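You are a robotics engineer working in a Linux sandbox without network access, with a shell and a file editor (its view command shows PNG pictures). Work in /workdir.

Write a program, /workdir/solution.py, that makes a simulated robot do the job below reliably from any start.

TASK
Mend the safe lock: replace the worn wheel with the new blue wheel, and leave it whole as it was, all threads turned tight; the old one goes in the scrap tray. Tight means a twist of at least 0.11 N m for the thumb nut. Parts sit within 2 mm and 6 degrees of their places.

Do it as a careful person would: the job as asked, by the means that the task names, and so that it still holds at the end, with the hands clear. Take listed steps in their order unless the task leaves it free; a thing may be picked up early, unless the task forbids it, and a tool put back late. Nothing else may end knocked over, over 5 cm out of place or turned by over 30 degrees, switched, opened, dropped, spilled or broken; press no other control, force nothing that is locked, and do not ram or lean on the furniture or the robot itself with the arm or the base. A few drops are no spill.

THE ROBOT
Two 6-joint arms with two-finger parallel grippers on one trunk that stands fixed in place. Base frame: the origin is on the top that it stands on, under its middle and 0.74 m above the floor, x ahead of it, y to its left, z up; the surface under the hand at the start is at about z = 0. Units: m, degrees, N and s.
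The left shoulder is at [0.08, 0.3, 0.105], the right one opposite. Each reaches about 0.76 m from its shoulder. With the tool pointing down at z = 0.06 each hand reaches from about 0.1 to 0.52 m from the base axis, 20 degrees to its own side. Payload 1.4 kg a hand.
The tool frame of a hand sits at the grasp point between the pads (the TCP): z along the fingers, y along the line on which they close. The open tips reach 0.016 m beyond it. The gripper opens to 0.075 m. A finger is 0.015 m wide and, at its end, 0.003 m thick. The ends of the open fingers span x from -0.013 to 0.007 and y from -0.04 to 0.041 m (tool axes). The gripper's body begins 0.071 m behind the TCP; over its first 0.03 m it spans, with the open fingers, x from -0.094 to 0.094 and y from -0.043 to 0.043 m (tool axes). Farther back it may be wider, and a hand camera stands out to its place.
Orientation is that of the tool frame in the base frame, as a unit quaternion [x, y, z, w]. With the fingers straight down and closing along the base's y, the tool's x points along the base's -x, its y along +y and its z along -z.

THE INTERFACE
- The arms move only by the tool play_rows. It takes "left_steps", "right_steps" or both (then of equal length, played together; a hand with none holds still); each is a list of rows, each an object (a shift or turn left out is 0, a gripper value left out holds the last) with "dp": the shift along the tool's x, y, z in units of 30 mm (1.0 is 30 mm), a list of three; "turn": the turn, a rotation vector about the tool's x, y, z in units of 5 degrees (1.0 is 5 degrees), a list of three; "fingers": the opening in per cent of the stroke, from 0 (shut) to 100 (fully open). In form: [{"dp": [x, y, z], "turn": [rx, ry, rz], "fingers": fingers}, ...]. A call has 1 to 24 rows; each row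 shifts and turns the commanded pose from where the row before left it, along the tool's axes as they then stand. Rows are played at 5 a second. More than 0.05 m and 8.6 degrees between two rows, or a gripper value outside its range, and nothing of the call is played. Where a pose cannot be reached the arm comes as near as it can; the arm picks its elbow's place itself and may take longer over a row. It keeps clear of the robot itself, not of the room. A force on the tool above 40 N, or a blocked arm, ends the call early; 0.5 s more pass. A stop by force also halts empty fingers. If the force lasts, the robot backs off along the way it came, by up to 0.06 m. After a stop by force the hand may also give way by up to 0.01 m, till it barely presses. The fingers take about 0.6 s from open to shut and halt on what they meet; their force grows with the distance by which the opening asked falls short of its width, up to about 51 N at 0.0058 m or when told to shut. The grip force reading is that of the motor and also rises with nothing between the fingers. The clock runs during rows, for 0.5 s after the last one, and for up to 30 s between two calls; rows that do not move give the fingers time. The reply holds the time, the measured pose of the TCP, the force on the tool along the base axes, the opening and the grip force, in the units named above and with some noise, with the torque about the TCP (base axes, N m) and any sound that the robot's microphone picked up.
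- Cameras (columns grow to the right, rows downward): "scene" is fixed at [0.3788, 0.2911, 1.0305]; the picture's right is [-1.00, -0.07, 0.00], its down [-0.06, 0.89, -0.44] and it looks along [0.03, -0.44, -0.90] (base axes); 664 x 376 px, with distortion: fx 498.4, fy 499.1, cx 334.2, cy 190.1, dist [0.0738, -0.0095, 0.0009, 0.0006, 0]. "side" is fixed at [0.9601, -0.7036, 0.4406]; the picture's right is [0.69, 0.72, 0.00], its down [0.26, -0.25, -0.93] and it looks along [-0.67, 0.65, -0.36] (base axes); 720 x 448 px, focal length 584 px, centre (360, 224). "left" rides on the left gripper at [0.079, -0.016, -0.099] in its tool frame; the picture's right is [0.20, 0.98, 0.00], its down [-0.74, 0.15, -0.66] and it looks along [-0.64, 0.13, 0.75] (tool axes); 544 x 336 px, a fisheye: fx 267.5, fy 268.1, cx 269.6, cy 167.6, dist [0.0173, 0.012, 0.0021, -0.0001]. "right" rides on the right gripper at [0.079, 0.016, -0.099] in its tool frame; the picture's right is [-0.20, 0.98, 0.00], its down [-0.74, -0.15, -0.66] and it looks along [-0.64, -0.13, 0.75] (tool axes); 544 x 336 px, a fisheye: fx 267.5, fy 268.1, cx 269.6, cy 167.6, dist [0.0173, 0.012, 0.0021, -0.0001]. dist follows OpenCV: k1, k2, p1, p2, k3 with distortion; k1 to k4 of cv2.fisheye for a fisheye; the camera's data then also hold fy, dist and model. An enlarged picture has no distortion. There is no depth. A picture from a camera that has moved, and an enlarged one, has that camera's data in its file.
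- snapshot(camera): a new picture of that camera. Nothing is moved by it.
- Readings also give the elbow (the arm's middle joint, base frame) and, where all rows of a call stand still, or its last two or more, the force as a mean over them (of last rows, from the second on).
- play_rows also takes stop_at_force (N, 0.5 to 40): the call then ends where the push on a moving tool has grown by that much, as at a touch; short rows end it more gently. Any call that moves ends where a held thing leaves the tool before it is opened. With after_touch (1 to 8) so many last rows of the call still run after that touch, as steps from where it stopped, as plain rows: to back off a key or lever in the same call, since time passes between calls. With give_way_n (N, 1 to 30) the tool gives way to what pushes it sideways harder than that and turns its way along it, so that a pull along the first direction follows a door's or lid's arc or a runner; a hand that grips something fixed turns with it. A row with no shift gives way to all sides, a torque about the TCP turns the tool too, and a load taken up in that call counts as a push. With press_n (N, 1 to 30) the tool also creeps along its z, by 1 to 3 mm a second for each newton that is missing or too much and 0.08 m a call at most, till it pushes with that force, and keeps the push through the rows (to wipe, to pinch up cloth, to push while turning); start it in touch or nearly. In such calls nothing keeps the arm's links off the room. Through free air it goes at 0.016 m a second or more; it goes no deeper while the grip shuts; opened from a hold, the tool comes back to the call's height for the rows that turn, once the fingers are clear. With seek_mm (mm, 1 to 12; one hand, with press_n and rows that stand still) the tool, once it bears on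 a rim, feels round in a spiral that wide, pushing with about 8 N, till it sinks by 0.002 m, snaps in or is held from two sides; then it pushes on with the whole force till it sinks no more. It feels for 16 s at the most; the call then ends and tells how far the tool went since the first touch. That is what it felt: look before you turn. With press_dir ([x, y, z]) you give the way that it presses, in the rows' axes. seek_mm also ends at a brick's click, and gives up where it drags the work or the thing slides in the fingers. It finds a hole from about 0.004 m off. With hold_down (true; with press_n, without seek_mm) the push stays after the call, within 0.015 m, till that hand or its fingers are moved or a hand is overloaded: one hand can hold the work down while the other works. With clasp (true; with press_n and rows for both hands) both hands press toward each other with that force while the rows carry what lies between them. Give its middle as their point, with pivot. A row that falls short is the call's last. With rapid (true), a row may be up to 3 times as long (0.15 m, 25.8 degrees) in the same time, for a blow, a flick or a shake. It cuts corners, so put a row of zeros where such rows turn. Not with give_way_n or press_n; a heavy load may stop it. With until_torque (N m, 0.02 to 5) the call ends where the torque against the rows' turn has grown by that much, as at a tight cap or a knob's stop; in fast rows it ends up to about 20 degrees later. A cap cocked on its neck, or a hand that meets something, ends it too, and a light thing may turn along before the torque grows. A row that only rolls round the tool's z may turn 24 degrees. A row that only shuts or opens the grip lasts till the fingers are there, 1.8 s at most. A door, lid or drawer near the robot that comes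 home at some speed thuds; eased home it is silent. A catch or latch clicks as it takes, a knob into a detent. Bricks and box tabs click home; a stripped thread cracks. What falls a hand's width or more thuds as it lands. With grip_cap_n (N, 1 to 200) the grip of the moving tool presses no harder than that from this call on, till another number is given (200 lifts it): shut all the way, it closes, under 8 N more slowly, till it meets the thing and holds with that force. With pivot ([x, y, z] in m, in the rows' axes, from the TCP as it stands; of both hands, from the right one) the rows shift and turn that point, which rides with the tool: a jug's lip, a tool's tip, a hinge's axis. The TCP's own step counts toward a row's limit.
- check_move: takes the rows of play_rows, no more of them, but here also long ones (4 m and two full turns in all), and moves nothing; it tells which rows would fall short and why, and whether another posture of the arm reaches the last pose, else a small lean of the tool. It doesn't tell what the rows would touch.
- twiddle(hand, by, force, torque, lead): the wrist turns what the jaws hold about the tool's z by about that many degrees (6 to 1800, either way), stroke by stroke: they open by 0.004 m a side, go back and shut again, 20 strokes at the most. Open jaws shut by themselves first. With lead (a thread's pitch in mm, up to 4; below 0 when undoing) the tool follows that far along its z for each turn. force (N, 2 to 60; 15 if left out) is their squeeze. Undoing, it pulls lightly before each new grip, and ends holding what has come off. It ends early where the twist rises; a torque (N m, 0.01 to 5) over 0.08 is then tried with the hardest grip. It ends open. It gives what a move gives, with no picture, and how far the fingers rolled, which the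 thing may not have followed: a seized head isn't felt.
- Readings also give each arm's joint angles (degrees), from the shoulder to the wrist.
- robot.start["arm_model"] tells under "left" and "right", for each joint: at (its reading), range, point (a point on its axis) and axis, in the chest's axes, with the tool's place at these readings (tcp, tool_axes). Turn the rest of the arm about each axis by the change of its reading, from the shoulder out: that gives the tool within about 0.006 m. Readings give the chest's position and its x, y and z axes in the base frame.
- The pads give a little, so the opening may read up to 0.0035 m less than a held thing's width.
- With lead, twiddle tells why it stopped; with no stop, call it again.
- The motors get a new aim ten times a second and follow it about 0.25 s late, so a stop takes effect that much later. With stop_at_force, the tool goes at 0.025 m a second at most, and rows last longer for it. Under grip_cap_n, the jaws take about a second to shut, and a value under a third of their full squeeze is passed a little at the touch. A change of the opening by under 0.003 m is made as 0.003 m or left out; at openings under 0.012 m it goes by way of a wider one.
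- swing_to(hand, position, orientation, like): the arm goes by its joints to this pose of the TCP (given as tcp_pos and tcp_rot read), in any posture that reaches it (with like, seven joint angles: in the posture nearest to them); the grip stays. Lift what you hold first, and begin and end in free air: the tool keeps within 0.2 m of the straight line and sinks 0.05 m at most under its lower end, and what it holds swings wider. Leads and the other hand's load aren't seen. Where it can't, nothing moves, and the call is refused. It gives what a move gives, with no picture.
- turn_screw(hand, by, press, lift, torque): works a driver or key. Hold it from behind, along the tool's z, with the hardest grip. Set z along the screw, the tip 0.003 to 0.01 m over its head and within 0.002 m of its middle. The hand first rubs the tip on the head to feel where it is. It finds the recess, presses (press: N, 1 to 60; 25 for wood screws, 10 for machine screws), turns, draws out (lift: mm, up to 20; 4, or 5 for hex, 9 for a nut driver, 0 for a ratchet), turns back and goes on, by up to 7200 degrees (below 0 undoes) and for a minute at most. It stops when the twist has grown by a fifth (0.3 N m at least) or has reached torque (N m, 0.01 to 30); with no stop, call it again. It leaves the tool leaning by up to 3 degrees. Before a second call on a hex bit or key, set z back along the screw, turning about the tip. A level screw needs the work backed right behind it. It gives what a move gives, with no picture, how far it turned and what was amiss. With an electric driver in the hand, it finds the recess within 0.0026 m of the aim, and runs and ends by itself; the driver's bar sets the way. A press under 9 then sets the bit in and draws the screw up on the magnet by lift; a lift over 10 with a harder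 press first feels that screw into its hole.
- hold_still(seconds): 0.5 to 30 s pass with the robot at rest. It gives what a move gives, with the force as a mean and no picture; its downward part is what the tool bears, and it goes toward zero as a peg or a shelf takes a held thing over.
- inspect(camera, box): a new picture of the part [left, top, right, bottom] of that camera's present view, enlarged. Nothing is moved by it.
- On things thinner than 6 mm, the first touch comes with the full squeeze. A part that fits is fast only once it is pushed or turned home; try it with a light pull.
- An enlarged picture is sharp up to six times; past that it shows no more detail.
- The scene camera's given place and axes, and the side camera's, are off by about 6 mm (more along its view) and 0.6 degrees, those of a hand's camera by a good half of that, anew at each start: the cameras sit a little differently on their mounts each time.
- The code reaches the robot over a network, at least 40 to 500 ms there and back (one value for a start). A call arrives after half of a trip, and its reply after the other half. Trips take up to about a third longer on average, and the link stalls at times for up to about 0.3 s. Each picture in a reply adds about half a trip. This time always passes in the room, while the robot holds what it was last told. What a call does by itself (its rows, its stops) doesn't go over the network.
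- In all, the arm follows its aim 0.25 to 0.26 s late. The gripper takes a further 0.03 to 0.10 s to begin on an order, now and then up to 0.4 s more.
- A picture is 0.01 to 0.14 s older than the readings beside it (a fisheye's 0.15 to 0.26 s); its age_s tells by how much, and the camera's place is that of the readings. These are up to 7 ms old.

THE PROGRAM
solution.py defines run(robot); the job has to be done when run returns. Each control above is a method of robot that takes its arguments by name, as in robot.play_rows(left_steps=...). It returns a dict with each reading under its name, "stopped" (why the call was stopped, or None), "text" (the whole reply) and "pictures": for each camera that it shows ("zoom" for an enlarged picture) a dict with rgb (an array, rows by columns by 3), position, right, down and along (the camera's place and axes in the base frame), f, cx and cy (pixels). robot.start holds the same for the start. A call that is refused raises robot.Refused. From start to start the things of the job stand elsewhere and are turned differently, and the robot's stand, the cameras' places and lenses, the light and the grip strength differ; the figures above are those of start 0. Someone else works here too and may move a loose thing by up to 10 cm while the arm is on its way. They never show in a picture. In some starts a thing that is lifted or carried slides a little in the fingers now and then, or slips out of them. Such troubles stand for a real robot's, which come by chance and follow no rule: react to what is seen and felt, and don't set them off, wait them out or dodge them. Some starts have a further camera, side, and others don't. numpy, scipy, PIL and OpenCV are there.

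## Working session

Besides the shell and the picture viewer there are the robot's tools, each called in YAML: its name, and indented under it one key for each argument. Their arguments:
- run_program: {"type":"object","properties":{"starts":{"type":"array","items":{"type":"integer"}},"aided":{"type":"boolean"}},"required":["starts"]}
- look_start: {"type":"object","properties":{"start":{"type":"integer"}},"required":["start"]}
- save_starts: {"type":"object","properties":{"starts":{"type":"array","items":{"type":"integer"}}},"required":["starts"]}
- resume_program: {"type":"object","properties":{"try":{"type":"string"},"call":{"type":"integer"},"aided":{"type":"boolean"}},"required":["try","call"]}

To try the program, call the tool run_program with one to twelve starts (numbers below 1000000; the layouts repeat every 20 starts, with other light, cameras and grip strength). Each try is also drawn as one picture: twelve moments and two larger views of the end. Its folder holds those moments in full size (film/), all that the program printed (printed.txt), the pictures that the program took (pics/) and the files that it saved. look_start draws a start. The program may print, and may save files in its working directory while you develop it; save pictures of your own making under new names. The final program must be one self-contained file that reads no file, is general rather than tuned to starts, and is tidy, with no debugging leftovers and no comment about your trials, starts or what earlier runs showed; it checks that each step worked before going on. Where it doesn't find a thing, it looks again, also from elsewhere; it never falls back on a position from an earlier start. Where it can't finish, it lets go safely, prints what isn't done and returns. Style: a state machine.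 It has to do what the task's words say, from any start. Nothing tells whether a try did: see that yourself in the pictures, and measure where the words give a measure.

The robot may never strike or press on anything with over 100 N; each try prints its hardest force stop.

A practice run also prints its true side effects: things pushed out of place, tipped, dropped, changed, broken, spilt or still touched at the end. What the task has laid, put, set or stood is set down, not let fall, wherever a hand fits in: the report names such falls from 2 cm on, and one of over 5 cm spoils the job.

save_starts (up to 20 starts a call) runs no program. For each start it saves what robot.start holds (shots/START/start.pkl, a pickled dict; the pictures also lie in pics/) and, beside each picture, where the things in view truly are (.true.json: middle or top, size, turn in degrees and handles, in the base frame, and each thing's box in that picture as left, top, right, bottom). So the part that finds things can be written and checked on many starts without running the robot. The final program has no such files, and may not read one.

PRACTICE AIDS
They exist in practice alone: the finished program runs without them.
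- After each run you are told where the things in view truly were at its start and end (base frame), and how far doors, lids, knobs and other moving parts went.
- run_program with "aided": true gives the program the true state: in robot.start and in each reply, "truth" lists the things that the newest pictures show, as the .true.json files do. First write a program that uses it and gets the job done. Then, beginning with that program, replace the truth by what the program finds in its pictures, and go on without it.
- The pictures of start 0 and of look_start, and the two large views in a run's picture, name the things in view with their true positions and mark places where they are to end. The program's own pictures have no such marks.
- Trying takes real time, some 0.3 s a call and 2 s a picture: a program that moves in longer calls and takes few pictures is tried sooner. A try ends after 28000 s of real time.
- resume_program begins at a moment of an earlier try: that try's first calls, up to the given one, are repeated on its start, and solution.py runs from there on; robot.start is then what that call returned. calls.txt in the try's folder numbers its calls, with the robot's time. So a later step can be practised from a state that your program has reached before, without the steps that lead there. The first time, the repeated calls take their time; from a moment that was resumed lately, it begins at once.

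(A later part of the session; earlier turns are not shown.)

```bash
cd /workdir; cat src/f_hands.py
```

```text
# ---------------------------------------------------------------- handling

CLEAR_HEIGHT = 80 * MM
JAW_ROOM = 14 * MM
GAP = 3 * MM
FULL_GRIP = 200
FIRM_GRIP = 35
LIGHT_GRIP = 10
STROKE_STEP = 7.5 * DEG
STROKE_SWING = 16 * DEG
TIGHT = 0.11
TIPPING_LEAN = 47 * DEG
HAND_OUTLINE = np.vstack([wedge.corners for _, wedge in hand_bodies(NEW_WHEEL.width, JAW_ROOM).pieces])
MOST_DRIFT = np.repeat([3.5 * MM, 2 * DEG], 3)


class Hand:
    """The working arm's ways of handling the parts. A grasp is the part's pose in the tool's frame."""

    def __init__(self, arm, bench):
        self.arm, self.bench = arm, bench
        self.drift, self.missed_grips = np.zeros(6), 0

    # -- choosing

    def is_clear(self, part, tool, gap=GAP):
        """Whether the fingers can open and shut round the part there, with that gap between the hand and all else."""
        bench = self.bench
        rims = np.vstack([carry(pose, thing.shape.rims()) for thing, pose in bench.places.items() if thing is not part])
        rims = rims[rims[:, 2] > carry(tool, (0, 0, TIP))[2] - part.hold + 2 * MM]
        return self.room_to_leaflet(tool) > 6 * MM + 2 * gap and (
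            not len(rims) or hand_bodies(part.width, JAW_ROOM).gap(carry(inverse(tool), rims)) > gap)

    def room_to_leaflet(self, tool):
        return self.bench.room_to_leaflet(carry(tool, HAND_OUTLINE))

    def suits(self, part, grasp, pose, margin=1 * DEG, gap=GAP):
        """Whether the part can be taken from that pose, or brought to it, in this grasp."""
        arm, tool = self.arm, pose @ inverse(grasp)
        in_lock = BASE.distance(self.bench.places[BASE], pose[:3, 3]) == 0
        lift = in_lock * (max(part.entry, POST_TOP) - part.seat[2, 3])
        return (abs(arm.roll(tool)) < 112 * DEG - margin and abs(tool[2, 1]) < LEVEL and self.is_clear(part, tool, gap)
                and all(arm.margin(shifted(tool, UP * height)) > margin for height in (0, lift + 15 * MM))
                and not (length(tool[:2, 3]) < 0.16 and arm.fouls_robot(tool)))

    def choose_grasp(self, part, *poses, gap=GAP):
        """The most upright grasp that suits all these poses of the part, or None; misses make it try other sides."""
        favoured = wrapped(self.missed_grips // 2 * 66, 180)
        turns = [0] if part.period else sorted(range(-90, 90, 6), key=lambda degrees: abs(degrees - favoured))
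        for lean, margin in [(0, 4), (6, 4), (0, 1)] + [(lean, 2) for lean in (-6, 12, -12, 20, -20, 30, -30, 40)]:
            tips = UP * (part.hold + 6 * MM * abs(np.sin(lean * DEG)))
            for degrees, back in itertools.product(turns, (0, 180)):
                grasp = inverse(tool_at(tips, (degrees + back) * DEG, lean * DEG))
                if all(self.suits(part, grasp, pose, margin * DEG, gap) for pose in poses):
                    return grasp
        return None

    def choose_spot(self, part, avoid=()):
        """A pose on the bare bench to which the held part can go, and from which it can be taken further."""
        bench = self.bench
        onward = part.grasps if part in FALLEN_NUTS else [self.choose_grasp(part, bench.seat(part))]
        for point in bench.free_spots(part, avoid):
            for swing in 0, 30, -30, 60, -60, 90, -90, 135, -135, 180:
                pose = upright(point, yaw_of(bench.places[BASE]) + swing * DEG)
                if self.suits(part, bench.in_hand, pose, 4 * DEG) and any(
                        grasp is None or self.suits(part, grasp, pose, 4 * DEG) for grasp in onward):
                    return pose
        raise Trouble(f"there is no room on the bench for the {part.name}")

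    def choose_strokes(self, tips):
        """The tool's poses over the widest clockwise stroke that the arm can make round a nut."""
        arm, best = self.arm, []
        for lean in 0, 8, -8, 16:
            poses = [tool_at(tips, arm.bearing(tips) - k * STROKE_STEP, lean * DEG) for k in range(-15, 16)]
            for fine, run in itertools.groupby(poses, lambda pose: arm.margin(shifted(pose, UP * 10 * MM)) > 1.5 * DEG):
                best = max(best, list(run) if fine else [], key=len)
            if len(best) > 18:
                break
        if len(best) < 6:
            raise Trouble("a thumb nut is out of the arm's reach")
        spare = max(0, len(best) - 24) // 2
        return best[spare:spare + 24]

    # -- moving

    def lowest(self, tool):
        bench = self.bench
        tips = carry(tool, (0, 0, TIP))[2]
        return min(tips, carry(tool @ bench.in_hand, bench.held.shape.rims())[:, 2].min()) if bench.held else tips

    def raised(self, tool):
        return shifted(tool, UP * max(0, CLEAR_HEIGHT - self.lowest(tool)))

    def rise(self):
        self.arm.move(self.raised(self.arm.goal), stride=8 * MM)

    def travel(self, goal, **options):
        """Go to the goal, if need be over the top of everything on the bench, and well in front of the leaflet."""
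        arm, way = self.arm, difference(goal, self.arm.goal)
        if length(way[:2]) > 12 * MM or length(way[3:]) > 8 * DEG:
            self.rise()
            route = arm.route(arm.goal, self.raised(goal), 25 * MM, 6.5 * DEG)
            least = min(50 * MM, self.room_to_leaflet(arm.goal), self.room_to_leaflet(route[-1]))
            for k in range(len(route) - 1):
                while self.room_to_leaflet(route[k]) < least:
                    route[k] = shifted(route[k], -self.bench.leaflet[:3, 1] * 4 * MM)
            arm.move(*route, stride=45 * MM, swing=8 * DEG, **options)
        arm.move(goal, stride=10 * MM, **options)

    def holds(self, part):
        return abs(self.arm.opening() - part.width + 1.5 * MM) < 3 * MM

    def hover(self, part, grasp, height):
        """Bring the open fingertips this high over the part's top."""
        tool = shifted(self.bench.places[part] @ inverse(grasp), UP * (part.height - part.hold + height))
        self.travel(shifted(tool, UP * 8 * MM), opening=part.width + JAW_ROOM)
        if not self.arm.settle(tool, 2 * MM, 2 * MM) and self.arm.pose()[2, 3] > tool[2, 3] + 4 * MM:
            raise Trouble(f"something is in the way over the {part.name}")

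    def take(self, part, grasp):
        arm, bench = self.arm, self.bench
        tool = bench.places[part] @ inverse(grasp)
        arm.settle(shifted(tool, UP * (part.height - part.hold + 3 * MM)))
        arm.move(shifted(tool, -UP * 3 * MM * (part is SPACER)), stride=3 * MM)
        for _ in range(3):
            if arm.pose()[2, 3] > tool[2, 3] + 1.5 * MM:
                arm.shift(-UP * 2 * MM)
        arm.relax()
        arm.grip(0, grip_cap_n=FULL_GRIP)
        self.missed_grips = 0 if self.holds(part) else self.missed_grips + 1
        if self.missed_grips:
            raise Trouble(f"the fingers missed the {part.name}")
        self.now_holding(part, bench.places[part])

    def now_holding(self, part, pose):
        bench = self.bench
        bench.held, bench.in_hand = part, inverse(self.arm.pose()) @ pose
        bench.in_hand[1, 3] = 0
        bench.seated.discard(part)
        del bench.places[part]

    def lower(self, distance, push):
        """Bring the held part down by that distance and push a little beyond; tells how far it is short."""
        arm = self.arm
        level = arm.pose()[2, 3] - distance
        arm.shift(UP * (level - push - arm.goal[2, 3]), stride=3 * MM)
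        return arm.pose()[2, 3] - level

    def let_go(self):
        arm, bench, part = self.arm, self.bench, self.bench.held
        arm.relax()
        pose = bench.held_pose()
        arm.grip(part.width + JAW_ROOM)
        bench.places[part], bench.held = upright(pose[:3, 3], yaw_of(pose)), None
        arm.shift(UP * (part.height - part.hold + 10 * MM))

    def set_down(self, pose):
        """Lay the held part on the bench; tells whether it got there."""
        arm, bench = self.arm, self.bench
        self.travel(shifted(pose, UP * 14 * MM) @ inverse(bench.in_hand))
        bench.see_held()
        arm.settle(shifted(pose, UP * 10 * MM) @ inverse(bench.in_hand), 3 * MM, 3 * MM)
        if self.lower(bench.held_pose()[2, 3], 6 * MM) > 7 * MM:
            return False
        self.let_go()
        return True

    def thread_on(self, part):
        """Bring the held part's hole onto its post or stud; tells whether it went on.

        Where it lands on top instead, the camera tells how far the hand drifts on its way down,
        and later attempts spread out in a spiral.
        """
        arm, bench = self.arm, self.bench
        seat, sideways = bench.seat(part), np.array([1, 1, 0, 0, 0, 1])

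        def over(height, aside=0):
            pose = shifted(seat, UP * (part.entry + height - seat[2, 3]) + aside)
            return nudged(pose, -self.drift) @ inverse(bench.in_hand)

        first = max(10 * MM, (BASE.height + 8 * MM - part.entry) * (part is HOOD))
        self.travel(over(first))
        arm.settle(over(first), 2 * MM, 3 * MM)
        bench.see_lock()
        bench.see_held()
        arm.settle(over(first), 1.2 * MM, 3 * MM)
        for attempt in range(14):
            aside = turn(UP * attempt * 137.5 * DEG) @ (0.6 * MM * max(0, attempt - 1) ** 0.5, 0, 0)
            arm.move(over(9 * MM), stride=4 * MM)
            arm.settle(over(6 * MM, aside), across=0.5 * MM)
            start = difference(arm.pose(), over(6 * MM))
            if self.lower(bench.held_pose()[2, 3] - part.entry, 7 * MM) < -3 * MM:
                return True
            miss = difference(bench.sight_tool()[1] @ bench.in_hand, seat) - start
            self.drift = np.clip(self.drift + 0.65 * miss * sideways, -MOST_DRIFT, MOST_DRIFT)
            arm.move(over(6 * MM), stride=4 * MM)
            bench.see_held()
        self.drift = np.zeros(6)
        return False

    def lay_in_tray(self):
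        """Set the held wheel on the tray's floor, leaning the hand outward as far as its reach asks for."""
        arm, bench, part = self.arm, self.bench, self.bench.held
        spot = carry(bench.places[TRAY], UP * TRAY_FLOOR)
        spot -= turn(UP * arm.bearing(spot)) @ (20 * MM, 0, 0)
        tool = self.leaning_over(spot + UP * 20 * MM)
        tool = shifted(tool, UP * (spot[2] - self.lowest(tool)))
        self.travel(self.raised(tool))
        was = bench.places[TRAY]
        if not bench.see(TRAY, 30 * MM):
            return False
        tool = shifted(tool, bench.places[TRAY][:3, 3] - was[:3, 3])
        arm.move(self.raised(tool), shifted(tool, UP * 15 * MM), stride=8 * MM)
        landed = any(self.lower(8 * MM, 3 * MM) > 4 * MM for _ in range(6))
        floor = self.lowest(arm.pose())
        if not landed or floor > bench.places[TRAY][2, 3] + TRAY.height - 8 * MM:
            raise Trouble("the floor of the scrap tray is not felt where it should be")
        self.let_go()
        bench.places[part][2, 3] = floor
        return True

    def can_tip(self):
        """Whether leaning the hand outward would turn the held, fallen nut far enough toward upright."""
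        axis = self.bench.held.axis
        return (tool_at(np.zeros(3), 0, TIPPING_LEAN) @ self.bench.in_hand)[2, :3] @ axis > axis[2] + 0.65

    def tip(self):
        """Set the held, fallen nut down with the hand leaning far outward, so that it settles a quarter turn further."""
        arm, bench, nut = self.arm, self.bench, self.bench.held
        for point, roll in itertools.product(bench.free_spots(HOOD), (0, 25, -25)):
            yaw = arm.bearing(point) + roll * DEG
            tool = tool_at(point, yaw, TIPPING_LEAN)
            tool = shifted(tool, -UP * self.lowest(tool))
            if (arm.reach(point) > 0.3 and self.is_clear(nut, tool) and arm.margin(tool) > 3 * DEG
                    and arm.margin(tool_at(point + UP * 0.05, yaw)) > 3 * DEG and not arm.fouls_robot(tool)):
                self.travel(shifted(tool, UP * 12 * MM))
                arm.settle(shifted(tool, UP * 8 * MM), 3 * MM, 3 * MM)
                self.lower(self.lowest(arm.pose()), 5 * MM)
                self.let_go()
                self.travel(tool_at(point + UP * CLEAR_HEIGHT, yaw))
                return
        raise Trouble(f"there is no room on the bench to tip the {nut.name}")

    def viewpoints(self, point):
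        """Poses high over the bench, clear of the leaflet, from which the hand camera sees the point."""
        arm = self.arm
        for swing in 0, 50, -50, 100, -100:
            yaw = arm.bearing(point) + swing * DEG
            away = (point - turn(UP * yaw) @ (50 * MM, 0, 0) - arm.pivots[0]) * (1, 1, 0)
            tips = arm.pivots[0] * (1, 1, 0) + unit(away) * np.clip(length(away), 0.21, 0.37) + UP * 0.1
            tool = tool_at(tips, yaw)
            in_front = carry(inverse(self.bench.places[BASE]), tips)[1] < 70 * MM and abs(arm.bearing(tips)) < 100 * DEG
            if in_front and self.room_to_leaflet(tool) > 25 * MM and length(tips[:2]) > 0.15 and arm.margin(tool) > DEG:
                yield tool

    def leaning_over(self, point):
        """The most upright pose of the tool with the fingertips at the point."""
        for lean in range(0, 52, 2):
            tool = tool_at(point, self.arm.bearing(point), lean * DEG)
            if self.arm.margin(tool) > 3 * DEG:
                return tool
        raise Trouble("that place is out of the arm's reach")

    # -- thumb nuts

    def reach_for_nut(self, nut, tool):
        """Bring the open fingers round the nut, at this pose of a stroke."""
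        arm, opening = self.arm, nut.width + JAW_ROOM
        if length(arm.goal[:3, 3] - tool[:3, 3]) > 12 * MM:
            above = shifted(tool, UP * 18 * MM)
            self.travel(above, opening=opening)
            arm.settle(above, 2 * MM, 2 * MM)
            self.bench.see_lock()
            arm.settle(above, 1.5 * MM, 2 * MM)
        arm.move(tool, stride=4 * MM, swing=STROKE_SWING, rapid=True)
        arm.settle(tool, 1.2 * MM, 1.5 * MM, tries=3)

    def pinch_nut(self, nut, force):
        self.arm.grip(0, grip_cap_n=force)
        if not self.holds(nut):
            self.unpinch_nut(nut)
            raise Trouble(f"the fingers missed the {nut.name}")

    def unpinch_nut(self, nut):
        self.arm.relax()
        self.arm.grip(nut.width + JAW_ROOM)

    def comes_free(self):
        """Pull lightly at the pinched nut; tells whether it came along."""
        arm, start = self.arm, self.arm.goal
        level = arm.pose()[2, 3]
        arm.shift(UP * 8 * MM)
        if arm.pose()[2, 3] > level + 4 * MM:
            return True
        arm.move(start, stride=8 * MM)
        return False
```

```bash
cd /workdir; cat src/g_job.py
```

```text
# ---------------------------------------------------------------- the job

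ASIDE, SCRAP, UPRIGHT = "laid aside", "put in the scrap tray", "turned upright"
LOCK, RETIGHTENED = "fitted", "tightened again with both nuts on"
STEPS = ([(part, ASIDE) for part in (*NUTS, HOOD, CAM, RED_WHEEL, SPACER)] + [(WORN_WHEEL, SCRAP)]
         + [(part, LOCK) for part in (NEW_WHEEL, SPACER, RED_WHEEL, CAM, HOOD, *NUTS)]
         + [(nut, RETIGHTENED) for nut in NUTS])
SPARES = (NEW_WHEEL, STAND.height), (TRAY, 0.0)
TROUBLES_PER_STEP = 16
MOST_TURNING = 12 * 360 * DEG


class Job:
    """A state machine: each state is a method that does its work, checks it, and returns the next state."""

    def __init__(self, robot):
        self.arms = [Arm(robot, side) for side in ("left", "right")]
        self.bench = Bench(robot)
        self.arm = self.hand = self.home = None
        self.steps, self.astray, self.lost_at, self.leaflet_seen = list(STEPS), False, {}, False
        self.threaded, self.undone, self.thread, self.idle_twists = set(NUTS), dict.fromkeys(NUTS, 0.0), 0.0, [0.0]
        self.resume = self.find_lock

    @property
    def part(self):
        return self.steps[0][0]

    @property
    def destination(self):
        return self.steps[0][1]

    # -- getting ready

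    def find_lock(self):
        """Look with the scene camera; if that does not do, again with one hand after the other drawn back."""
        lock = self.spot_lock()
        for arm in self.arms:
            if lock is None:
                start = arm.goal
                self.draw_back(arm)
                lock = self.spot_lock()
                arm.move(start, stride=15 * MM)
        if lock is None:
            raise Trouble("the lock is not made out")
        bench = self.bench
        bench.places[BASE] = upright(lock[:3, 3] * (1, 1, 0), yaw_of(lock))
        bench.leaflet = bench.places[BASE] @ frame((0, BASE.width / 2 + 10 * MM, 0))
        for part, destination in STEPS:
            if destination in (ASIDE, SCRAP):
                bench.places[part] = bench.seat(part)
                bench.seated.add(part)
        return self.choose_arm

    def spot_lock(self):
        bench = self.bench
        if not bench.search(CLOSED_LOCK, bench.scene, np.array([0.35, 0.0, 0.0]), 0.55):
            return None
        lock = bench.places.pop(CLOSED_LOCK)
        oriented = bench.orient_lock(lock, bench.scene)
        return None if oriented is None else upright(lock[:3, 3], yaw_of(oriented))

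    @staticmethod
    def draw_back(arm):
        arm.regain_aim()
        arm.shift((-0.13, 0, 0), stride=15 * MM)

    def choose_arm(self):
        """The nearer arm works, unless it stands behind the lock, where the leaflet is in its way."""
        bench, lock = self.bench, self.bench.places[BASE]
        self.arms.sort(key=lambda arm: arm.reach(lock[:3, 3]) + 0.5 * max(0, carry(inverse(lock), arm.pivots[0])[1]))
        self.arm = bench.arm = self.arms[0]
        self.hand, self.home = Hand(self.arm, bench), self.arm.goal
        bench.see_bare()
        self.leaflet_seen = bench.find_leaflet(bench.scene)
        self.draw_back(self.arm)
        for thing, level in SPARES:
            bench.search(thing, bench.scene, lock[:3, 3] + UP * level, 0.45)
        self.home, self.resume = self.arm.goal, self.check_camera
        return self.check_camera

    def check_camera(self):
        """Turn the hand till its fingertips stand out well from what lies behind them."""
        arm, tries = self.arm, []
        for degrees in 0, 50, 90, -50, -90:
            swing = turn(UP * degrees * DEG * np.sign(self.home[1, 3]))
            arm.move(frame(self.home[:3, 3], swing @ self.home[:3, :3]), opening=FULL_OPENING)
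            tries.append(arm.find_mount())
            if tries[-1][1] > 0.9:
                break
        mount, share = max(tries, key=lambda one: one[1])
        if share < GOOD_SHARE:
            raise Trouble("the hand camera does not make out the fingertips")
        arm.mount, self.resume = mount, self.check_arm
        return self.check_arm

    def check_arm(self):
        """Look at the lock from several places to learn how far the readings are off, and feel the joints' friction."""
        arm, lock = self.arm, self.bench.places[BASE]
        along = min(yaw_of(lock), yaw_of(lock) + np.pi, key=lambda yaw: abs(wrapped(yaw - arm.bearing(lock[:3, 3]))))
        for back, swing, height, room in (45, 0, 100, 55), (20, 25, 90, 20), (0, -20, 85, 10), (0, 0, 90, 10):
            tool = tool_at(carry(upright(lock[:3, 3], along), np.array([-back, 0, height]) * MM), along + swing * DEG)
            arm.move(tool)
            arm.ease_to(tool)
            self.bench.see_lock(room * MM)
        arm.find_friction()
        self.resume = self.find_spares
        return self.find_spares

    def find_spares(self):
        bench, lock = self.bench, self.bench.places[BASE][:3, 3]
        for thing, level in SPARES:
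            if thing not in bench.places and not any(
                    bench.search(thing, eye, lock + UP * level, 0.45) for eye in self.outlooks(lock)):
                raise Trouble(f"the {thing.name} is nowhere to be seen")
        self.leaflet_seen = self.leaflet_seen or any(map(bench.find_leaflet, self.outlooks(lock)))
        bench.places[STAND] = upright(bench.places[NEW_WHEEL][:3, 3] * (1, 1, 0))
        idle = self.arms[1]
        if length(idle.goal[:2, 3] - bench.places[TRAY][:2, 3]) < 0.25:
            idle.regain_aim()
            idle.shift(UP * 0.12, stride=15 * MM)
        self.resume = self.next_move
        return self.next_move

    def outlooks(self, centre):
        """Offers the cameras in turn, with the hand where it is and then at other places round the centre."""
        self.hand.rise()
        for tool in [None, *self.hand.viewpoints(centre), self.home]:
            if tool is not None:
                self.hand.travel(tool, opening=None if self.bench.held else FULL_OPENING)
            yield from (self.arm, self.bench.scene)

    def find_again(self, thing):
        """Look for the thing round its last place, then farther off; gives the form in which it lies."""
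        bench = self.bench
        last = bench.places.pop(thing)
        lost_at = self.lost_at.setdefault(thing, last[:3, 3] * (1, 1, 0))
        ring = [turn(UP * k * 60 * DEG) @ (1.5 * SEARCH_SPAN, 0, 0) for k in range(6)]
        try:
            for centre in lost_at + [np.zeros(3), *ring]:
                for eye in self.outlooks(centre) if bench.room_to_leaflet(centre) > -SEARCH_SPAN / 2 else ():
                    form = bench.look_round(thing, eye, upright(centre, yaw_of(last)))
                    if form:
                        return form
        finally:
            bench.places.setdefault(thing, last)
        raise Trouble(f"the {thing.name} is nowhere to be seen")

    # -- one part after the other

    def next_move(self):
        if not self.steps:
            return self.withdraw
        if self.part in self.threaded:
            return self.loosen if self.destination == ASIDE else self.run_down
        if not self.bench.held:
            return self.find_part if self.astray else self.approach
        if self.destination == SCRAP:
            return self.scrap
        if self.destination == UPRIGHT and self.hand.can_tip():
            return self.tip
        if self.destination in (ASIDE, UPRIGHT):
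            return self.lay_aside
        fits = self.hand.suits(self.part, self.bench.in_hand, self.bench.seat(self.part), 0.2 * DEG)
        return self.insert if fits else self.lay_aside

    def step_done(self):
        print(f"{self.part.name}: {self.destination}")
        self.steps.pop(0)
        return self.next_move

    def strokes(self):
        return self.hand.choose_strokes(carry(self.bench.seat(self.part), UP * 6 * MM))

    def loosen(self):
        arm, hand, nut, stroke = self.arm, self.hand, self.part, self.strokes()[::-1]
        while self.undone[nut] < MOST_TURNING:
            hand.reach_for_nut(nut, stroke[0])
            hand.pinch_nut(nut, FULL_GRIP)
            arm.move(*stroke[1::2], stroke[-1], swing=STROKE_SWING, rapid=True)
            self.undone[nut] += STROKE_STEP * (len(stroke) - 1)
            if hand.comes_free():
                self.threaded.remove(nut)
                self.undone[nut] = self.thread = max(self.thread, self.undone[nut])
                hand.now_holding(nut, upright(carry(arm.pose(), (0, 0, TIP)) - UP * 1.5 * MM, yaw_of(self.bench.seat(nut))))
                hand.rise()
                self.bench.see_held()
                return self.next_move
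            hand.unpinch_nut(nut)
        self.undone[nut] = 0
        raise Trouble(f"the {nut.name} does not come off")

    def grasp(self):
        """A grasp in which the part can go straight on; failing that, any in which it can be taken, however tight."""
        hand, part, pose = self.hand, self.part, self.bench.places[self.part]
        if part in FALLEN_NUTS:
            grasp = next((grasp for grasp in part.grasps if hand.suits(part, grasp, pose)), None)
        else:
            grasp = hand.choose_grasp(part, pose, self.bench.seat(part))
        for gap in GAP, 0.5 * MM, -2 * MM:
            grasp = hand.choose_grasp(part, pose, gap=gap) if grasp is None else grasp
        if grasp is None:
            self.astray = True
            raise Trouble(f"the fingers cannot get at the {part.name}")
        return grasp

    def approach(self):
        """Make sure from a safe height that the part lies where it was last seen."""
        hand, bench, part = self.hand, self.bench, self.part
        if part not in bench.seated:
            hand.travel(hand.raised(bench.places[part] @ inverse(self.grasp())), opening=part.width + JAW_ROOM)
            if not bench.see(part, 16 * MM):
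                return self.find_part
        return self.pick

    def find_part(self):
        bench = self.bench
        if self.destination == UPRIGHT:
            fallen, _ = self.steps.pop(0)
            bench.places[self.part] = bench.places.pop(fallen)
        part, self.astray = self.part, True
        bench.seated.discard(part)
        form = self.find_again(part)
        self.astray, foot = False, bench.places[form][:3, 3]
        if form is not part:
            del bench.places[part]
            self.steps.insert(0, (form, UPRIGHT))
        elif self.destination == SCRAP and TRAY.distance(bench.places[TRAY], foot) == 0:
            return self.step_done
        elif length(foot[:2] - bench.seat(part)[:2, 3]) < 4 * MM and foot[2] < part.entry:
            bench.seated.add(part)
            self.threaded |= {part} & set(NUTS)
        raise Trouble(f"the {form.name} lay elsewhere than expected")

    def pick(self):
        hand, bench, part = self.hand, self.bench, self.part
        expected, grasp = bench.places[part], self.grasp()
        hand.hover(part, grasp, 8 * MM)
        if part in bench.seated:
            bench.see_lock()
        if not bench.see(part):
            return self.find_part
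        if length(difference(bench.places[part], expected)[3:]) > 5 * DEG:
            raise Trouble(f"the {part.name} is turned otherwise than thought")
        self.lost_at.clear()
        hand.take(part, grasp)
        hand.rise()
        bench.see_held()
        return self.next_move

    def tip(self):
        self.hand.tip()
        return self.find_part

    def lay_aside(self):
        hand, bench, part, taken = self.hand, self.bench, self.part, []
        while not hand.set_down(pose := hand.choose_spot(part, taken)):
            taken.append(pose[:3, 3])
            hand.rise()
        if not bench.see(part):
            raise Trouble(f"the {part.name} is not where it was laid")
        if self.destination != ASIDE:
            raise Trouble(f"the {part.name} has to be taken anew")
        return self.step_done

    def scrap(self):
        hand, bench, part = self.hand, self.bench, self.part
        if not hand.lay_in_tray():
            self.find_again(TRAY)
            raise Trouble("the scrap tray is not where it was")
        hand.rise()
        if not bench.see(part, 25 * MM) or TRAY.distance(bench.places[TRAY], bench.places[part][:3, 3]) > 0:
            raise Trouble(f"the {part.name} is not seen in the tray")
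        return self.step_done

    def insert(self):
        arm, hand, bench, part = self.arm, self.hand, self.bench, self.part
        if not hand.thread_on(part):
            raise Trouble(f"the {part.name} does not go on")
        if part in NUTS:
            return self.start_thread
        if hand.lower(bench.held_pose()[2, 3] - part.seat[2, 3], 4 * MM) > 2.5 * MM:
            bench.see_held()
            if hand.lower(bench.held_pose()[2, 3] - part.seat[2, 3], 6 * MM) > 2.5 * MM:
                raise Trouble(f"the {part.name} sticks on its way down")
        hand.let_go()
        bench.seated.add(part)
        return self.check_seat

    def check_seat(self):
        bench, part = self.bench, self.part
        yaw = yaw_of(bench.places[part])
        bench.places[part] = upright(bench.seat(part)[:3, 3], yaw)
        self.arm.ease_to(self.arm.goal)
        bench.see_lock()
        if not bench.see(part, 4 * MM):
            raise Trouble(f"the {part.name} is not seen in its place")
        off = difference(bench.places[part], bench.seat(part))
        if length(off[:3]) > 1.8 * MM or (part is not SPACER and abs(off[5]) > 3.5 * DEG):
            raise Trouble(f"the {part.name} sits {length(off[:3]) / MM:.1f} mm and {off[5] / DEG:.1f} degrees off")
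        return self.step_done

    def start_thread(self):
        """Press the nut lightly on the thread and give it its first turn before letting go."""
        arm, hand, bench, nut = self.arm, self.hand, self.bench, self.part
        hand.lower(bench.held_pose()[2, 3] - nut.seat[2, 3] - 5 * MM, 3 * MM)
        axis = frame(bench.seat(nut)[:3, 3])
        twists = [axis @ upright((0, 0, 0), -k * STROKE_STEP) @ inverse(axis) @ arm.goal for k in range(1, 21)]
        arm.move(*itertools.takewhile(lambda tool: arm.margin(tool) > 1.5 * DEG, twists), swing=8 * DEG)
        hand.let_go()
        bench.seated.add(nut)
        self.threaded.add(nut)
        return self.run_down

    def run_down(self):
        """Turn the nut as far as it was undone, in a grip so light that it slips once the nut is down."""
        arm, hand, nut, stroke = self.arm, self.hand, self.part, self.strokes()
        while self.undone[nut] > STROKE_STEP:
            hand.reach_for_nut(nut, stroke[0])
            hand.pinch_nut(nut, LIGHT_GRIP)
            self.undone[nut] -= STROKE_STEP * (len(stroke) - 1)
            arm.move(*(shifted(tool, -UP * MM) for tool in (*stroke[1::2], stroke[-1])), swing=STROKE_SWING, rapid=True)
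            self.idle_twists.append(arm.twist())
            hand.unpinch_nut(nut)
        self.bench.places[nut] = self.bench.seat(nut)
        return self.tighten

    def tighten(self):
        """Turn on in a firm grip till it slips round the nut, with even its mean twist above what counts as tight."""
        arm, hand, nut, stroke = self.arm, self.hand, self.part, self.strokes()
        sweep, idle = stroke[max(0, len(stroke) // 2 - 5):][:11], np.median(self.idle_twists[-12:])
        for force in [FIRM_GRIP] * 4 + [1.3 * FIRM_GRIP] * 8:
            hand.reach_for_nut(nut, sweep[0])
            hand.pinch_nut(nut, force)
            twists = []
            for tool in sweep[1:]:
                arm.move(tool, swing=3 * DEG)
                twists.append(arm.twist() - idle)
            hand.unpinch_nut(nut)
            if np.mean(twists) > TIGHT:
                print(f"{nut.name}: turned with {np.mean(twists):.2f} N m in the mean, {max(twists):.2f} N m at the most")
                return self.check_nut
        self.steps.insert(0, (nut, ASIDE))
        raise Trouble(f"the {nut.name} does not get tight")

    def check_nut(self):
        bench, nut = self.bench, self.part
        self.arm.shift(UP * 16 * MM)
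        bench.see_lock()
        if not bench.see(nut, 4 * MM) or bench.places[nut][2, 3] > nut.seat[2, 3] + 1.8 * MM:
            raise Trouble(f"the {nut.name} is not seen down on the hood")
        return self.step_done

    # -- endings and mishaps

    def withdraw(self):
        self.hand.travel(self.home, opening=FULL_OPENING)
        print("The lock is mended.")

    def recover(self):
        """Get the hand into free air, and take note if a part has left it."""
        arm, bench = self.arm, self.bench
        if arm:
            part = bench.held
            if part and not self.hand.holds(part):
                bench.places[part] = upright(bench.held_pose()[:3, 3] * (1, 1, 0), yaw_of(bench.held_pose()))
                bench.held, self.astray = None, True
            if self.steps and not bench.held:
                arm.grip(self.part.width + JAW_ROOM)
            self.hand.rise()
            arm.regain_aim()
        return self.resume

    def give_up(self):
        """Lay down what is held, and take the hand out of the way."""
        if self.arm:
            self.recover()
            if self.bench.held:
                self.hand.set_down(self.hand.choose_spot(self.bench.held))
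            self.hand.travel(self.home)


def run(robot):
    job, troubles = Job(robot), Counter()
    state = job.find_lock
    while state and max(troubles.values(), default=0) <= TROUBLES_PER_STEP + 3:
        try:
            state = state()
        except (Trouble, ValueError, robot.Refused) as trouble:
            print(f"Trouble: {trouble}.")
            troubles.update(job.steps[:1] or [None])
            state = job.recover if max(troubles.values()) <= TROUBLES_PER_STEP else job.give_up
    for part, destination in job.steps:
        print(f"Not done: the {part.name} is not {destination}.")
```

```bash
cd /workdir; cat src/e_bench.py src/c_models.py
```

```text
# ---------------------------------------------------------------- what lies where

GOOD_SHARE = 0.6
LEVEL = 4 * DEG
SEARCH_SPAN = 0.13
GRID_STEP = 5 * MM
GRID = level_grid((0, 0), 0.45, GRID_STEP, 0.0)


class Bench:
    """What is known of the things on the bench, and the ways of seeing them."""

    def __init__(self, robot):
        self.scene, self.arm = SceneCamera(robot), None
        self.places, self.seated = {}, set()
        self.held = self.in_hand = self.leaflet = None
        self.once_bare = False

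    def seat(self, part):
        return self.places[BASE] @ part.seat

    def held_pose(self):
        return self.arm.pose() @ self.in_hand

    def view(self, eye, points, subjects=()):
        picture, camera = eye.look(points)
        blockers = [(thing.shape, pose) for thing, pose in self.places.items()
                    if thing not in subjects and thing not in (STAND, TRAY)]
        if eye is self.arm:
            tool = camera @ inverse(eye.mount)
            blockers.append((finger_bodies(eye.opening()), tool))
            if self.held and self.held not in subjects:
                blockers.append((self.held.shape, tool @ self.in_hand))
        return View(picture, camera, blockers)

    def sight_tool(self, room=10 * MM):
        """Where the tool is believed to be, and where it truly is, going by the lock, which is screwed down."""
        lock = self.places[BASE]
        shape = BASE.shape.joined(*((part.shape, inverse(lock) @ pose)
                                    for part, pose in self.places.items() if part in self.seated))
        view = self.view(self.arm, BASE.cage(lock, room), self.seated | {BASE})
        tool, in_sight = view.pose @ inverse(self.arm.mount), len(view.outline(shape, lock)[0])
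        if in_sight < 25 and self.held is HOOD:
            return tool, tool
        slack = (10, 10, 10, 3, 3, 3) if in_sight > 150 else (1.5, 1.5, 1.5, 0.3, 0.3, 0.4)
        match = fit(shape, lock, view, slack)
        if match.share < 0.8 and in_sight > 150:
            guesses = scan(shape, lock, view, room + 15 * MM, 2.5 * MM, np.arange(-6, 7, 3) * DEG, best=3)
            rough = [fit(shape, guess, view, slack, 7 * MM).pose for guess in guesses]
            match = best_of([match] + [fit(shape, pose, view, slack) for pose in rough])
        if match.share < GOOD_SHARE:
            raise Trouble("the hand camera does not make out the lock")
        return tool, lock @ inverse(match.pose) @ tool

    def see_lock(self, room=10 * MM):
        self.arm.learn(*self.sight_tool(room))

    def see_held(self):
        """Learn how the held part sits between the fingers."""
        part = self.held
        view = self.view(self.arm, part.cage(self.held_pose(), 8 * MM), [part])
        tool, shape = view.pose @ inverse(self.arm.mount), Shape().joined((part.shape, self.in_hand))
        match = fit(shape, tool, view, (3, 1, 2, 0.7, 2, 0.5), 3 * MM)
        if match.share < 0.8:
            pad = frame((0, 0, TIP - 4 * MM))
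            for pivot, slide in itertools.product((0, -8, 8, -16, 16), (0, 3)):
                guess = tool @ pad @ frame((0, 0, slide * MM), turn((0, pivot * DEG, 0))) @ inverse(pad)
                other = fit(shape, guess, view, (4, 1, 4, 0.7, 6, 0.5), 4 * MM)
                match = other if other.count > 1.1 * match.count else match
        if match.share < 0.5:
            raise Trouble(f"the {part.name} does not sit in the fingers as it should")
        spin = 0.0 if part.notch is None else notch_turn(view, match.pose @ self.in_hand, part)
        self.in_hand = inverse(tool) @ match.pose @ self.in_hand @ upright((0, 0, 0), spin)
        if abs(spin) > 10 * DEG:
            raise Trouble(f"the notch of the {part.name} lies elsewhere than thought")

    def match(self, thing, guess, view, eye, span, any_turn):
        """The best fit of the thing's outline within span of the guess."""
        step = max(span / 16, thing.radius / 35, 0.6 * MM)

        def best_near(start, sway):
            slack = (5, 5, 4 if eye is self.arm else 10, sway, sway, 5 if thing.period else 0.01)
            poses = scan(thing.shape, start, view, span, step, thing.yaws(step, any_turn), best=2)
            poses += [pose @ upright((0, 0, 0), np.pi) for pose in poses if thing.period > np.pi]
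            poses += [fit(thing.shape, pose, view, (15, 15, 12, 1.5, 1.5, 5), 16 * MM).pose for pose in poses if thing is TRAY]
            return best_of(fit(thing.shape, pose, view, slack, 2 * MM + step) for pose in poses)

        level = best_near(upright(guess[:3, 3], yaw_of(guess)), 0.7)
        aslant = best_near(guess, 4) if tilt_of(guess) > LEVEL else level
        return aslant if aslant.share > level.share + 0.08 else level

    def recognise(self, thing, guess, eye, span, any_turn=False, least=GOOD_SHARE):
        """Look for the thing within span of the guess, and note its place if it is there."""
        view = self.view(eye, thing.cage(guess, span + any_turn * (thing.radius - thing.width / 2)), [thing])
        pose, share, count = match = self.match(thing, guess, view, eye, span, any_turn)
        if share < least or count < 0.35 * len(view.outline(thing.shape, pose, clipped=False)[0]):
            return False
        rivals = (self.match(form, guess, view, eye, span + 5 * MM, True) for form in forms_of(thing)[1:] if eye is self.arm)
        if best_of([match, *rivals]) is not match:
            return False
        if eye is not self.arm:
            sight = pose[:3, 3] - view.pose[:3, 3]
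            pose = shifted(pose, sight * (guess[2, 3] - pose[2, 3]) / sight[2])
        elif thing.notch is not None:
            pose = pose @ upright((0, 0, 0), notch_turn(view, pose, thing))
        self.places[thing] = pose if tilt_of(pose) > LEVEL and eye is self.arm else upright(pose[:3, 3], yaw_of(pose))
        return True

    def orient_lock(self, lock, eye):
        """The lock's pose with its x toward the bolt, or None if the picture does not tell which end that is."""
        view, votes = self.view(eye, CLOSED_LOCK.cage(lock, 10 * MM)), 0
        lock = fit(CLOSED_LOCK.shape, lock, view, (10, 10, 10, 1, 1, 2)).pose
        view.blockers = [(HOOD.shape, lock @ HOOD.seat)] + [(nut.shape, lock @ nut.seat) for nut in NUTS]
        ends = {1: lock, -1: lock @ upright((0, 0, 0), np.pi)}
        for way, pose in ends.items():
            bolt, screws = view.hits(Shape(BOLT), pose), view.hits(Shape(*SCREWS[:2]), pose)
            if len(bolt) >= 6 and bolt.mean() > 0.5:
                votes += way
            elif len(bolt) >= 6 and bolt.mean() < 0.25 and screws.sum() > 0.6 * len(screws):
                votes -= way
        return ends.get(np.sign(votes))

    def see(self, thing, span=10 * MM):
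        return self.recognise(thing, self.places[thing], self.arm, span)

    def search(self, thing, eye, centre, span):
        """Look over the whole bench round the centre, then closely at the likeliest patches."""
        view = self.view(eye, level_grid(centre, span, span / 2, 0.0).reshape(-1, 3))
        found = patches(view, thing.tint, thing.patch, centre + UP * thing.height, span)
        yaw = yaw_of(self.places.get(BASE, np.eye(4)))
        return any(self.recognise(thing, upright(point - UP * thing.height, yaw), eye, 0.55 * thing.radius, True)
                   for point in found[:4])

    def find_leaflet(self, eye):
        """Look for the leaflet, which leans back somewhere behind the lock; its frame lies in the middle of its foot."""
        guess = self.places[BASE] @ frame((0, 0.17, 0))
        view = self.view(eye, np.vstack([level_grid(guess[:3, 3], 0.3, 0.3, z) for z in (0, 0.26)]).reshape(-1, 3))
        poses = scan(LEAFLET, guess, view, 0.18, 8 * MM, np.arange(-30, 31, 3) * DEG, best=4)
        match = best_of(fit(LEAFLET, pose @ frame((0, back * MM, 0)), view, (15, 15, 1, 0.5, 0.5, 5), 10 * MM)
                        for pose in poses for back in (-24, -12, 0, 12))
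        seen = match.share > GOOD_SHARE and match.count > 200
        self.leaflet = match.pose if seen else self.leaflet
        return seen

    def room_to_leaflet(self, points):
        """How far the nearest of the points is in front of the leaflet or beside it."""
        x, y, z = carry(inverse(self.leaflet), points).T
        return np.maximum(z / 2 - y, abs(x) - LEAFLET_WIDTH / 2).min()

    def may_lie(self, thing, foot):
        """Whether the thing can have come to rest there."""
        on_post = thing is not HOOD and length(foot[:2] - self.places[BASE][:2, 3]) < 8 * MM
        lowest, highest = WORN_WHEEL.seat[2, 3] - 2 * MM if on_post else -8 * MM, 20 * MM
        for other, pose in self.places.items():
            if other is not thing and isinstance(other, Part) and length((foot - pose[:3, 3]) * (1, 1, 2)) < 8 * MM:
                return False
            if other not in (thing, TRAY, *self.seated) and other.distance(pose, foot) <= 0:
                lowest = lowest if thing is NEW_WHEEL and other is STAND else max(lowest, pose[2, 3] + 4 * MM)
                highest = max(highest, pose[2, 3] + other.height + 4 * MM)
        return lowest < foot[2] < highest and self.room_to_leaflet(foot) > 0

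    def guesses(self, thing, view, middle, yaw, span, count):
        """The likeliest forms and poses of the thing on the level of the middle, within span of it."""
        step = max(2 * MM, thing.radius / 14)
        poses = scan(thing.shape, upright(middle, yaw), view, span, step, thing.yaws(step, True), 4 * count)
        found = [(thing, pose) for pose in poses if self.may_lie(thing, pose[:3, 3])][:count]
        for form in forms_of(thing)[1:]:
            feet = patches(view, form.tint, form.patch, middle + UP * form.hold, span) - UP * form.hold
            for foot in [foot for foot in feet if self.may_lie(form, foot)][:count // 2]:
                found.append((form, scan(form.shape, upright(foot), view, 6 * step, step, form.yaws(step / 2, True))[0]))
        return found

    def look_round(self, thing, eye, pose):
        """Look round that pose for a thing that was moved or has dropped; gives the form in which it lies."""
        centre, yaw, near = pose[:3, 3], yaw_of(pose), eye is self.arm
        view = self.view(eye, level_grid(centre, SEARCH_SPAN, SEARCH_SPAN / 2, 0.0).reshape(-1, 3))
        guesses = self.guesses(thing, view, centre + UP * 2 * MM, yaw, SEARCH_SPAN, 6)
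        for base, level in (STAND, 12), (BASE, 8), (BASE, 21), (BASE, 36), (BASE, 52):
            middle = self.places[base][:3, 3] + UP * level * MM
            if near and thing is not TRAY and length(centre - middle) < SEARCH_SPAN + base.radius:
                guesses += self.guesses(thing, view, middle, yaw, base.length / 2, 2)
        aslant = [turn(UP * k * 60 * DEG) @ (25 * DEG, 0, 0) for k in range(6)]
        for forms, leans, sway in [(forms_of(thing), [np.zeros(3)], 0.7)] + [([thing], aslant, 15)] * near:
            candidates = []
            for form, guess in (one for one in guesses if one[0] in forms):
                slack = (8, 8, 4, sway, sway, 8 if form.period else 0.01)
                rough = best_of(fit(form.shape, guess @ frame(axes=turn(lean)), view, slack, 5 * MM) for lean in leans)
                pose, share, count = fit(form.shape, rough.pose, view, slack, 3 * MM)
                facing = unit(view.pose[:3, 3] - pose[:3, 3]) @ pose[:3, 2]
                if share > 0.5 and count > 30 and facing > 0.45 and self.may_lie(form, pose[:3, 3]):
                    candidates.append((count * share, form, pose))
            for _, form, pose in sorted(candidates, key=lambda one: -one[0])[:2 + len(forms)]:
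                if self.recognise(form, pose, eye, 5 * MM, least=GOOD_SHARE if form in FALLEN_NUTS else 0.75):
                    if self.may_lie(form, self.places[form][:3, 3]):
                        return form
                    del self.places[form]
        return None

    def work_area(self):
        """The grid's points, and which of them lie in front of the lock and in easy reach."""
        points = carry(self.places[BASE], GRID)
        return points, (GRID[..., 1] < 5 * MM) & (length(points) > 0.15) & (abs(self.arm.reach(points) - 0.32) < 0.115)

    def see_bare(self):
        """Which points of the grid have the bench's own colour just now."""
        points, area = self.work_area()
        view = self.view(self.scene, points[area])
        pixels = view.project(points)
        tones = cv2.GaussianBlur(np.log(view.sample(pixels) + 8), (0, 0), 1)
        tones -= np.median(tones[area & view.inside(pixels)], axis=0)
        light = tones.mean(-1)
        bare = view.inside(pixels) & (length(tones - light[..., None]) < 0.11) & (light > -0.6) & (light < 0.3)
        self.once_bare = self.once_bare | bare
        return bare

    def free_spots(self, part, avoid=()):
        """Bare places for the part, the handiest first; all lie between things that stand on the bench."""
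        points, usable = self.work_area()
        standing = [self.arm.pivots[0], self.arm.pivots[0] * (1, -1, 1)]
        for thing in BASE, TRAY, STAND:
            standing.extend(thing.cage(self.places[thing], 0))
        standing = carry(inverse(self.places[BASE]), standing)
        usable &= ((GRID >= standing.min(0)) & (GRID <= standing.max(0)))[..., :2].all(-1)
        room_now, room_once = (cv2.distanceTransform(mask.astype(np.uint8), cv2.DIST_L2, 5) * GRID_STEP
                               for mask in (self.see_bare(), self.once_bare))
        usable &= room_once > part.radius
        for thing, pose in self.places.items():
            usable &= thing.distance(pose, points) > part.radius + 20 * MM
        cost = length(GRID) + 0.3 * (room_now < part.radius)
        given = list(avoid)
        for point in points[usable][np.argsort(cost[usable])]:
            if all(length(point - other) > 18 * MM for other in given):
                given.append(point)
                yield point


# ---------------------------------------------------------------- the things of the job

class Thing:
    """Something on the bench. Its frame lies at its foot; measures are given in mm.

    patch: the tint and radius of a patch on its top that gives it away from afar.
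    period: the turn in degrees after which it looks the same; 0 for a round thing.
    """

    notch = None

    def __init__(self, name, shape, size, patch, period=0):
        self.name, self.shape, self.period = name, shape, period * DEG
        self.length, self.width, self.height = np.multiply(size, MM)
        self.tint, self.patch = patch[0], patch[1] * MM
        self.radius = np.hypot(self.length, self.width) / 2 if period else self.width / 2

    def distance(self, pose, points):
        """How far the points are from its footprint, seen from above."""
        local = carry(inverse(pose), points)[..., :2]
        if not self.period:
            return length(local) - self.radius
        return length(np.maximum(abs(local) - (self.length / 2, self.width / 2), 0))

    def yaws(self, step, any_turn):
        """The turns at which to try its outline in a scan with that step."""
        sway = self.period / 2 if any_turn else min(self.period, 12 * DEG)
        return np.linspace(-sway, sway, 2 * int(sway * self.radius / (3 * step)) + 1)

    def cage(self, pose, room):
        """Corners of a box that holds it with room to spare."""
        x, y = self.length / 2 + room, self.width / 2 + room
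        return carry(pose, list(itertools.product((-x, x), (-y, y), (0, self.height))))


class Part(Thing):
    """A loose part of the lock.

    hold: how far over its foot the fingertips take it; seat: its place in the lock;
    entry: the height of its foot at which its hole meets the post or stud;
    notch: the width and depth of the notch in its rim, and the angle in degrees at which it lies.
    """

    def __init__(self, name, shape, size, patch, hold, seat, entry, notch=None, period=0):
        super().__init__(name, shape, size, patch, period)
        self.hold, self.entry, self.seat = hold * MM, entry * MM, frame(np.multiply(seat, MM))
        self.notch = None if notch is None else np.multiply(notch, (MM, MM, DEG))


def mark(x, y, radius, height, tint):
    return disc(x, y, radius, (height, height), tint)


def wheel(name, body, face, patch, level, notch_angle):
    shape = Shape(disc(0, 0, 23, (0.1, 7), body), mark(0, 0, 15, 7, face), mark(0, 0, 6.4, 7, ANY))
    return Part(name, shape, (46, 46, 7), patch, hold=1.5, seat=(0, 0, level), entry=48, notch=(6, 4, notch_angle))


class FallenNut(Part):
    """A thumb nut that has come to rest some other way up.

    rest: the nut's pose in this frame; grasps: those from which the hand can tip it toward upright.
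    """

    def __init__(self, name, rest, size, hold, period, grasps):
        super().__init__(name, Shape().joined((NUT_SHAPE, rest)), size, (BRASS, 12), hold, (0, 0, 0), 65, None, period)
        self.axis, self.grasps = rest[:3, 2], grasps


NUT_SHAPE = Shape(disc(0, 0, 12.5, (4.2, 12.7), ANY, crease=ANY), disc(0, 0, 6.4, (0, 4.2), ANY, crease=ANY),
                  mark(0, 0, 2.85, 12.7, ANY), mark(0, 0, 2.85, 0, ANY))
NUTS = [Part(name, NUT_SHAPE, (25, 25, 12.7), (BRASS, 12), hold=4, seat=(x, 0, 52), entry=65)
        for name, x in (("outer thumb nut", -42), ("bolt-side thumb nut", 42))]
FALLEN_NUTS = [
    FallenNut("thumb nut on its head", frame(UP * 12.7 * MM, turn((0, np.pi, 0))), (25, 25, 12.7), 1.2, 0,
              [inverse(upright((0, 0, 0), yaw * DEG) @ tool_at(np.array([-3, 0, 4.3]) * MM, 0, -34 * DEG))
               for yaw in range(0, 360, 20)]),
    FallenNut("thumb nut on its rim", frame(np.array([-8.45, 0, 12.5]) * MM, turn((0, np.pi / 2, 0))), (17, 25, 25), 8, 360,
              [inverse(tool_at(UP * 8 * MM, 0, lean * DEG)) for lean in (-15, 0)])]
HOOD = Part("hood", Shape(block(0, 0, (53.9, 28.9), (0, 43.85), DARK, foot=False),
                          mark(0, 0, 7, 44.3, BRASS), mark(0, 0, 4.9, 44.3, opposite(BRASS))),
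            (108, 58, 44), (DARK, 40), hold=20, seat=(0, 0, 8), entry=24, period=180)
CAM = Part("drive cam", Shape(disc(0, 0, 16.9, (0.5, 7.8), ANY, crease=ANY), mark(0, 0, 6.4, 7.8, ANY)),
           (34, 34, 7.8), (ANY, 17), hold=2.2, seat=(0, 0, 40), entry=48, notch=(8, 4, 0))
SPACER = Part("spacer", Shape(disc(0, 0, 13, (0, 4), ANY), mark(0, 0, 6.4, 4, ANY)),
              (26, 26, 4), (ANY, 13), hold=0.5, seat=(0, 0, 28.9), entry=48)
RED_WHEEL = wheel("red wheel", GOLD, RED, (RED, 12), 32.9, 220)
WORN_WHEEL = wheel("worn wheel", ANY, ANY, (DARK, 23), 21.6, 140)
NEW_WHEEL = wheel("blue wheel", GOLD, BLUE, (BLUE, 9), 21.6, 140)

BOLT = block(51.7, 0, (20.2, 11.8), (8, 16), BRASS, foot=False)
SCREWS = [mark(x, y, 4.45, 9.3, BRIGHT) for x in (84, -84) for y in (-37, 37)]
BASE = Thing("lock", Shape(block(0, 0, (94.85, 47.75), (0, 7.8), GREEN), *SCREWS, BOLT,
                           disc(0, 0, 23, (10.4, 17.3), BRASS), mark(0, 0, 15, 17.3, GREEN),
                           disc(0, 0, 13, (17.5, 21.5), ANY),
                           disc(0, 0, 6, (21.5, 46.4), ANY, foot=False), disc(0, 0, 5, (46.4, 48), None),
                           *(disc(x, 0, 2.5, (8, 52), None) for x in (-42, 42)),
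                           *(disc(x, 0, 2.5, (52, 63.5), BRIGHT, foot=False) for x in (-42, 42))),
             (190, 96, 65), (BRASS, 12), period=360)
CLOSED_LOCK = Thing("lock", BASE.shape.joined(*((part.shape, part.seat) for part in (HOOD, *NUTS))),
                    (190, 96, 65), (BRASS, 12), period=180)
TRAY = Thing("scrap tray", Shape(block(0, 0, (69.3, 54.3), (0, 30), RED, rounding=12)),
             (140, 110, 30), (RED, 50), period=180)
STAND = Thing("stand", Shape(disc(0, 0, 42, (0, 12), None)), (84, 84, 12), (ANY, 30))
LEAFLET_PRINT = Shape(block(0, 152.5, (210, 152.5), (0, 0), BRIGHT), block(124, 47, (68.5, 35.5), (0, 0), DARK))
LEAFLET = Shape().joined((LEAFLET_PRINT, frame(axes=turn((60 * DEG, 0, 0)))))
LEAFLET_WIDTH = 420 * MM
TRAY_FLOOR = 4 * MM
POST_TOP = 48 * MM


def forms_of(thing):
    """The thing itself, then the other ways in which it can lie."""
    if thing in FALLEN_NUTS:
        return [thing, NUTS[0]] + [form for form in FALLEN_NUTS if form is not thing]
    return [thing] + FALLEN_NUTS * (thing in NUTS)
```

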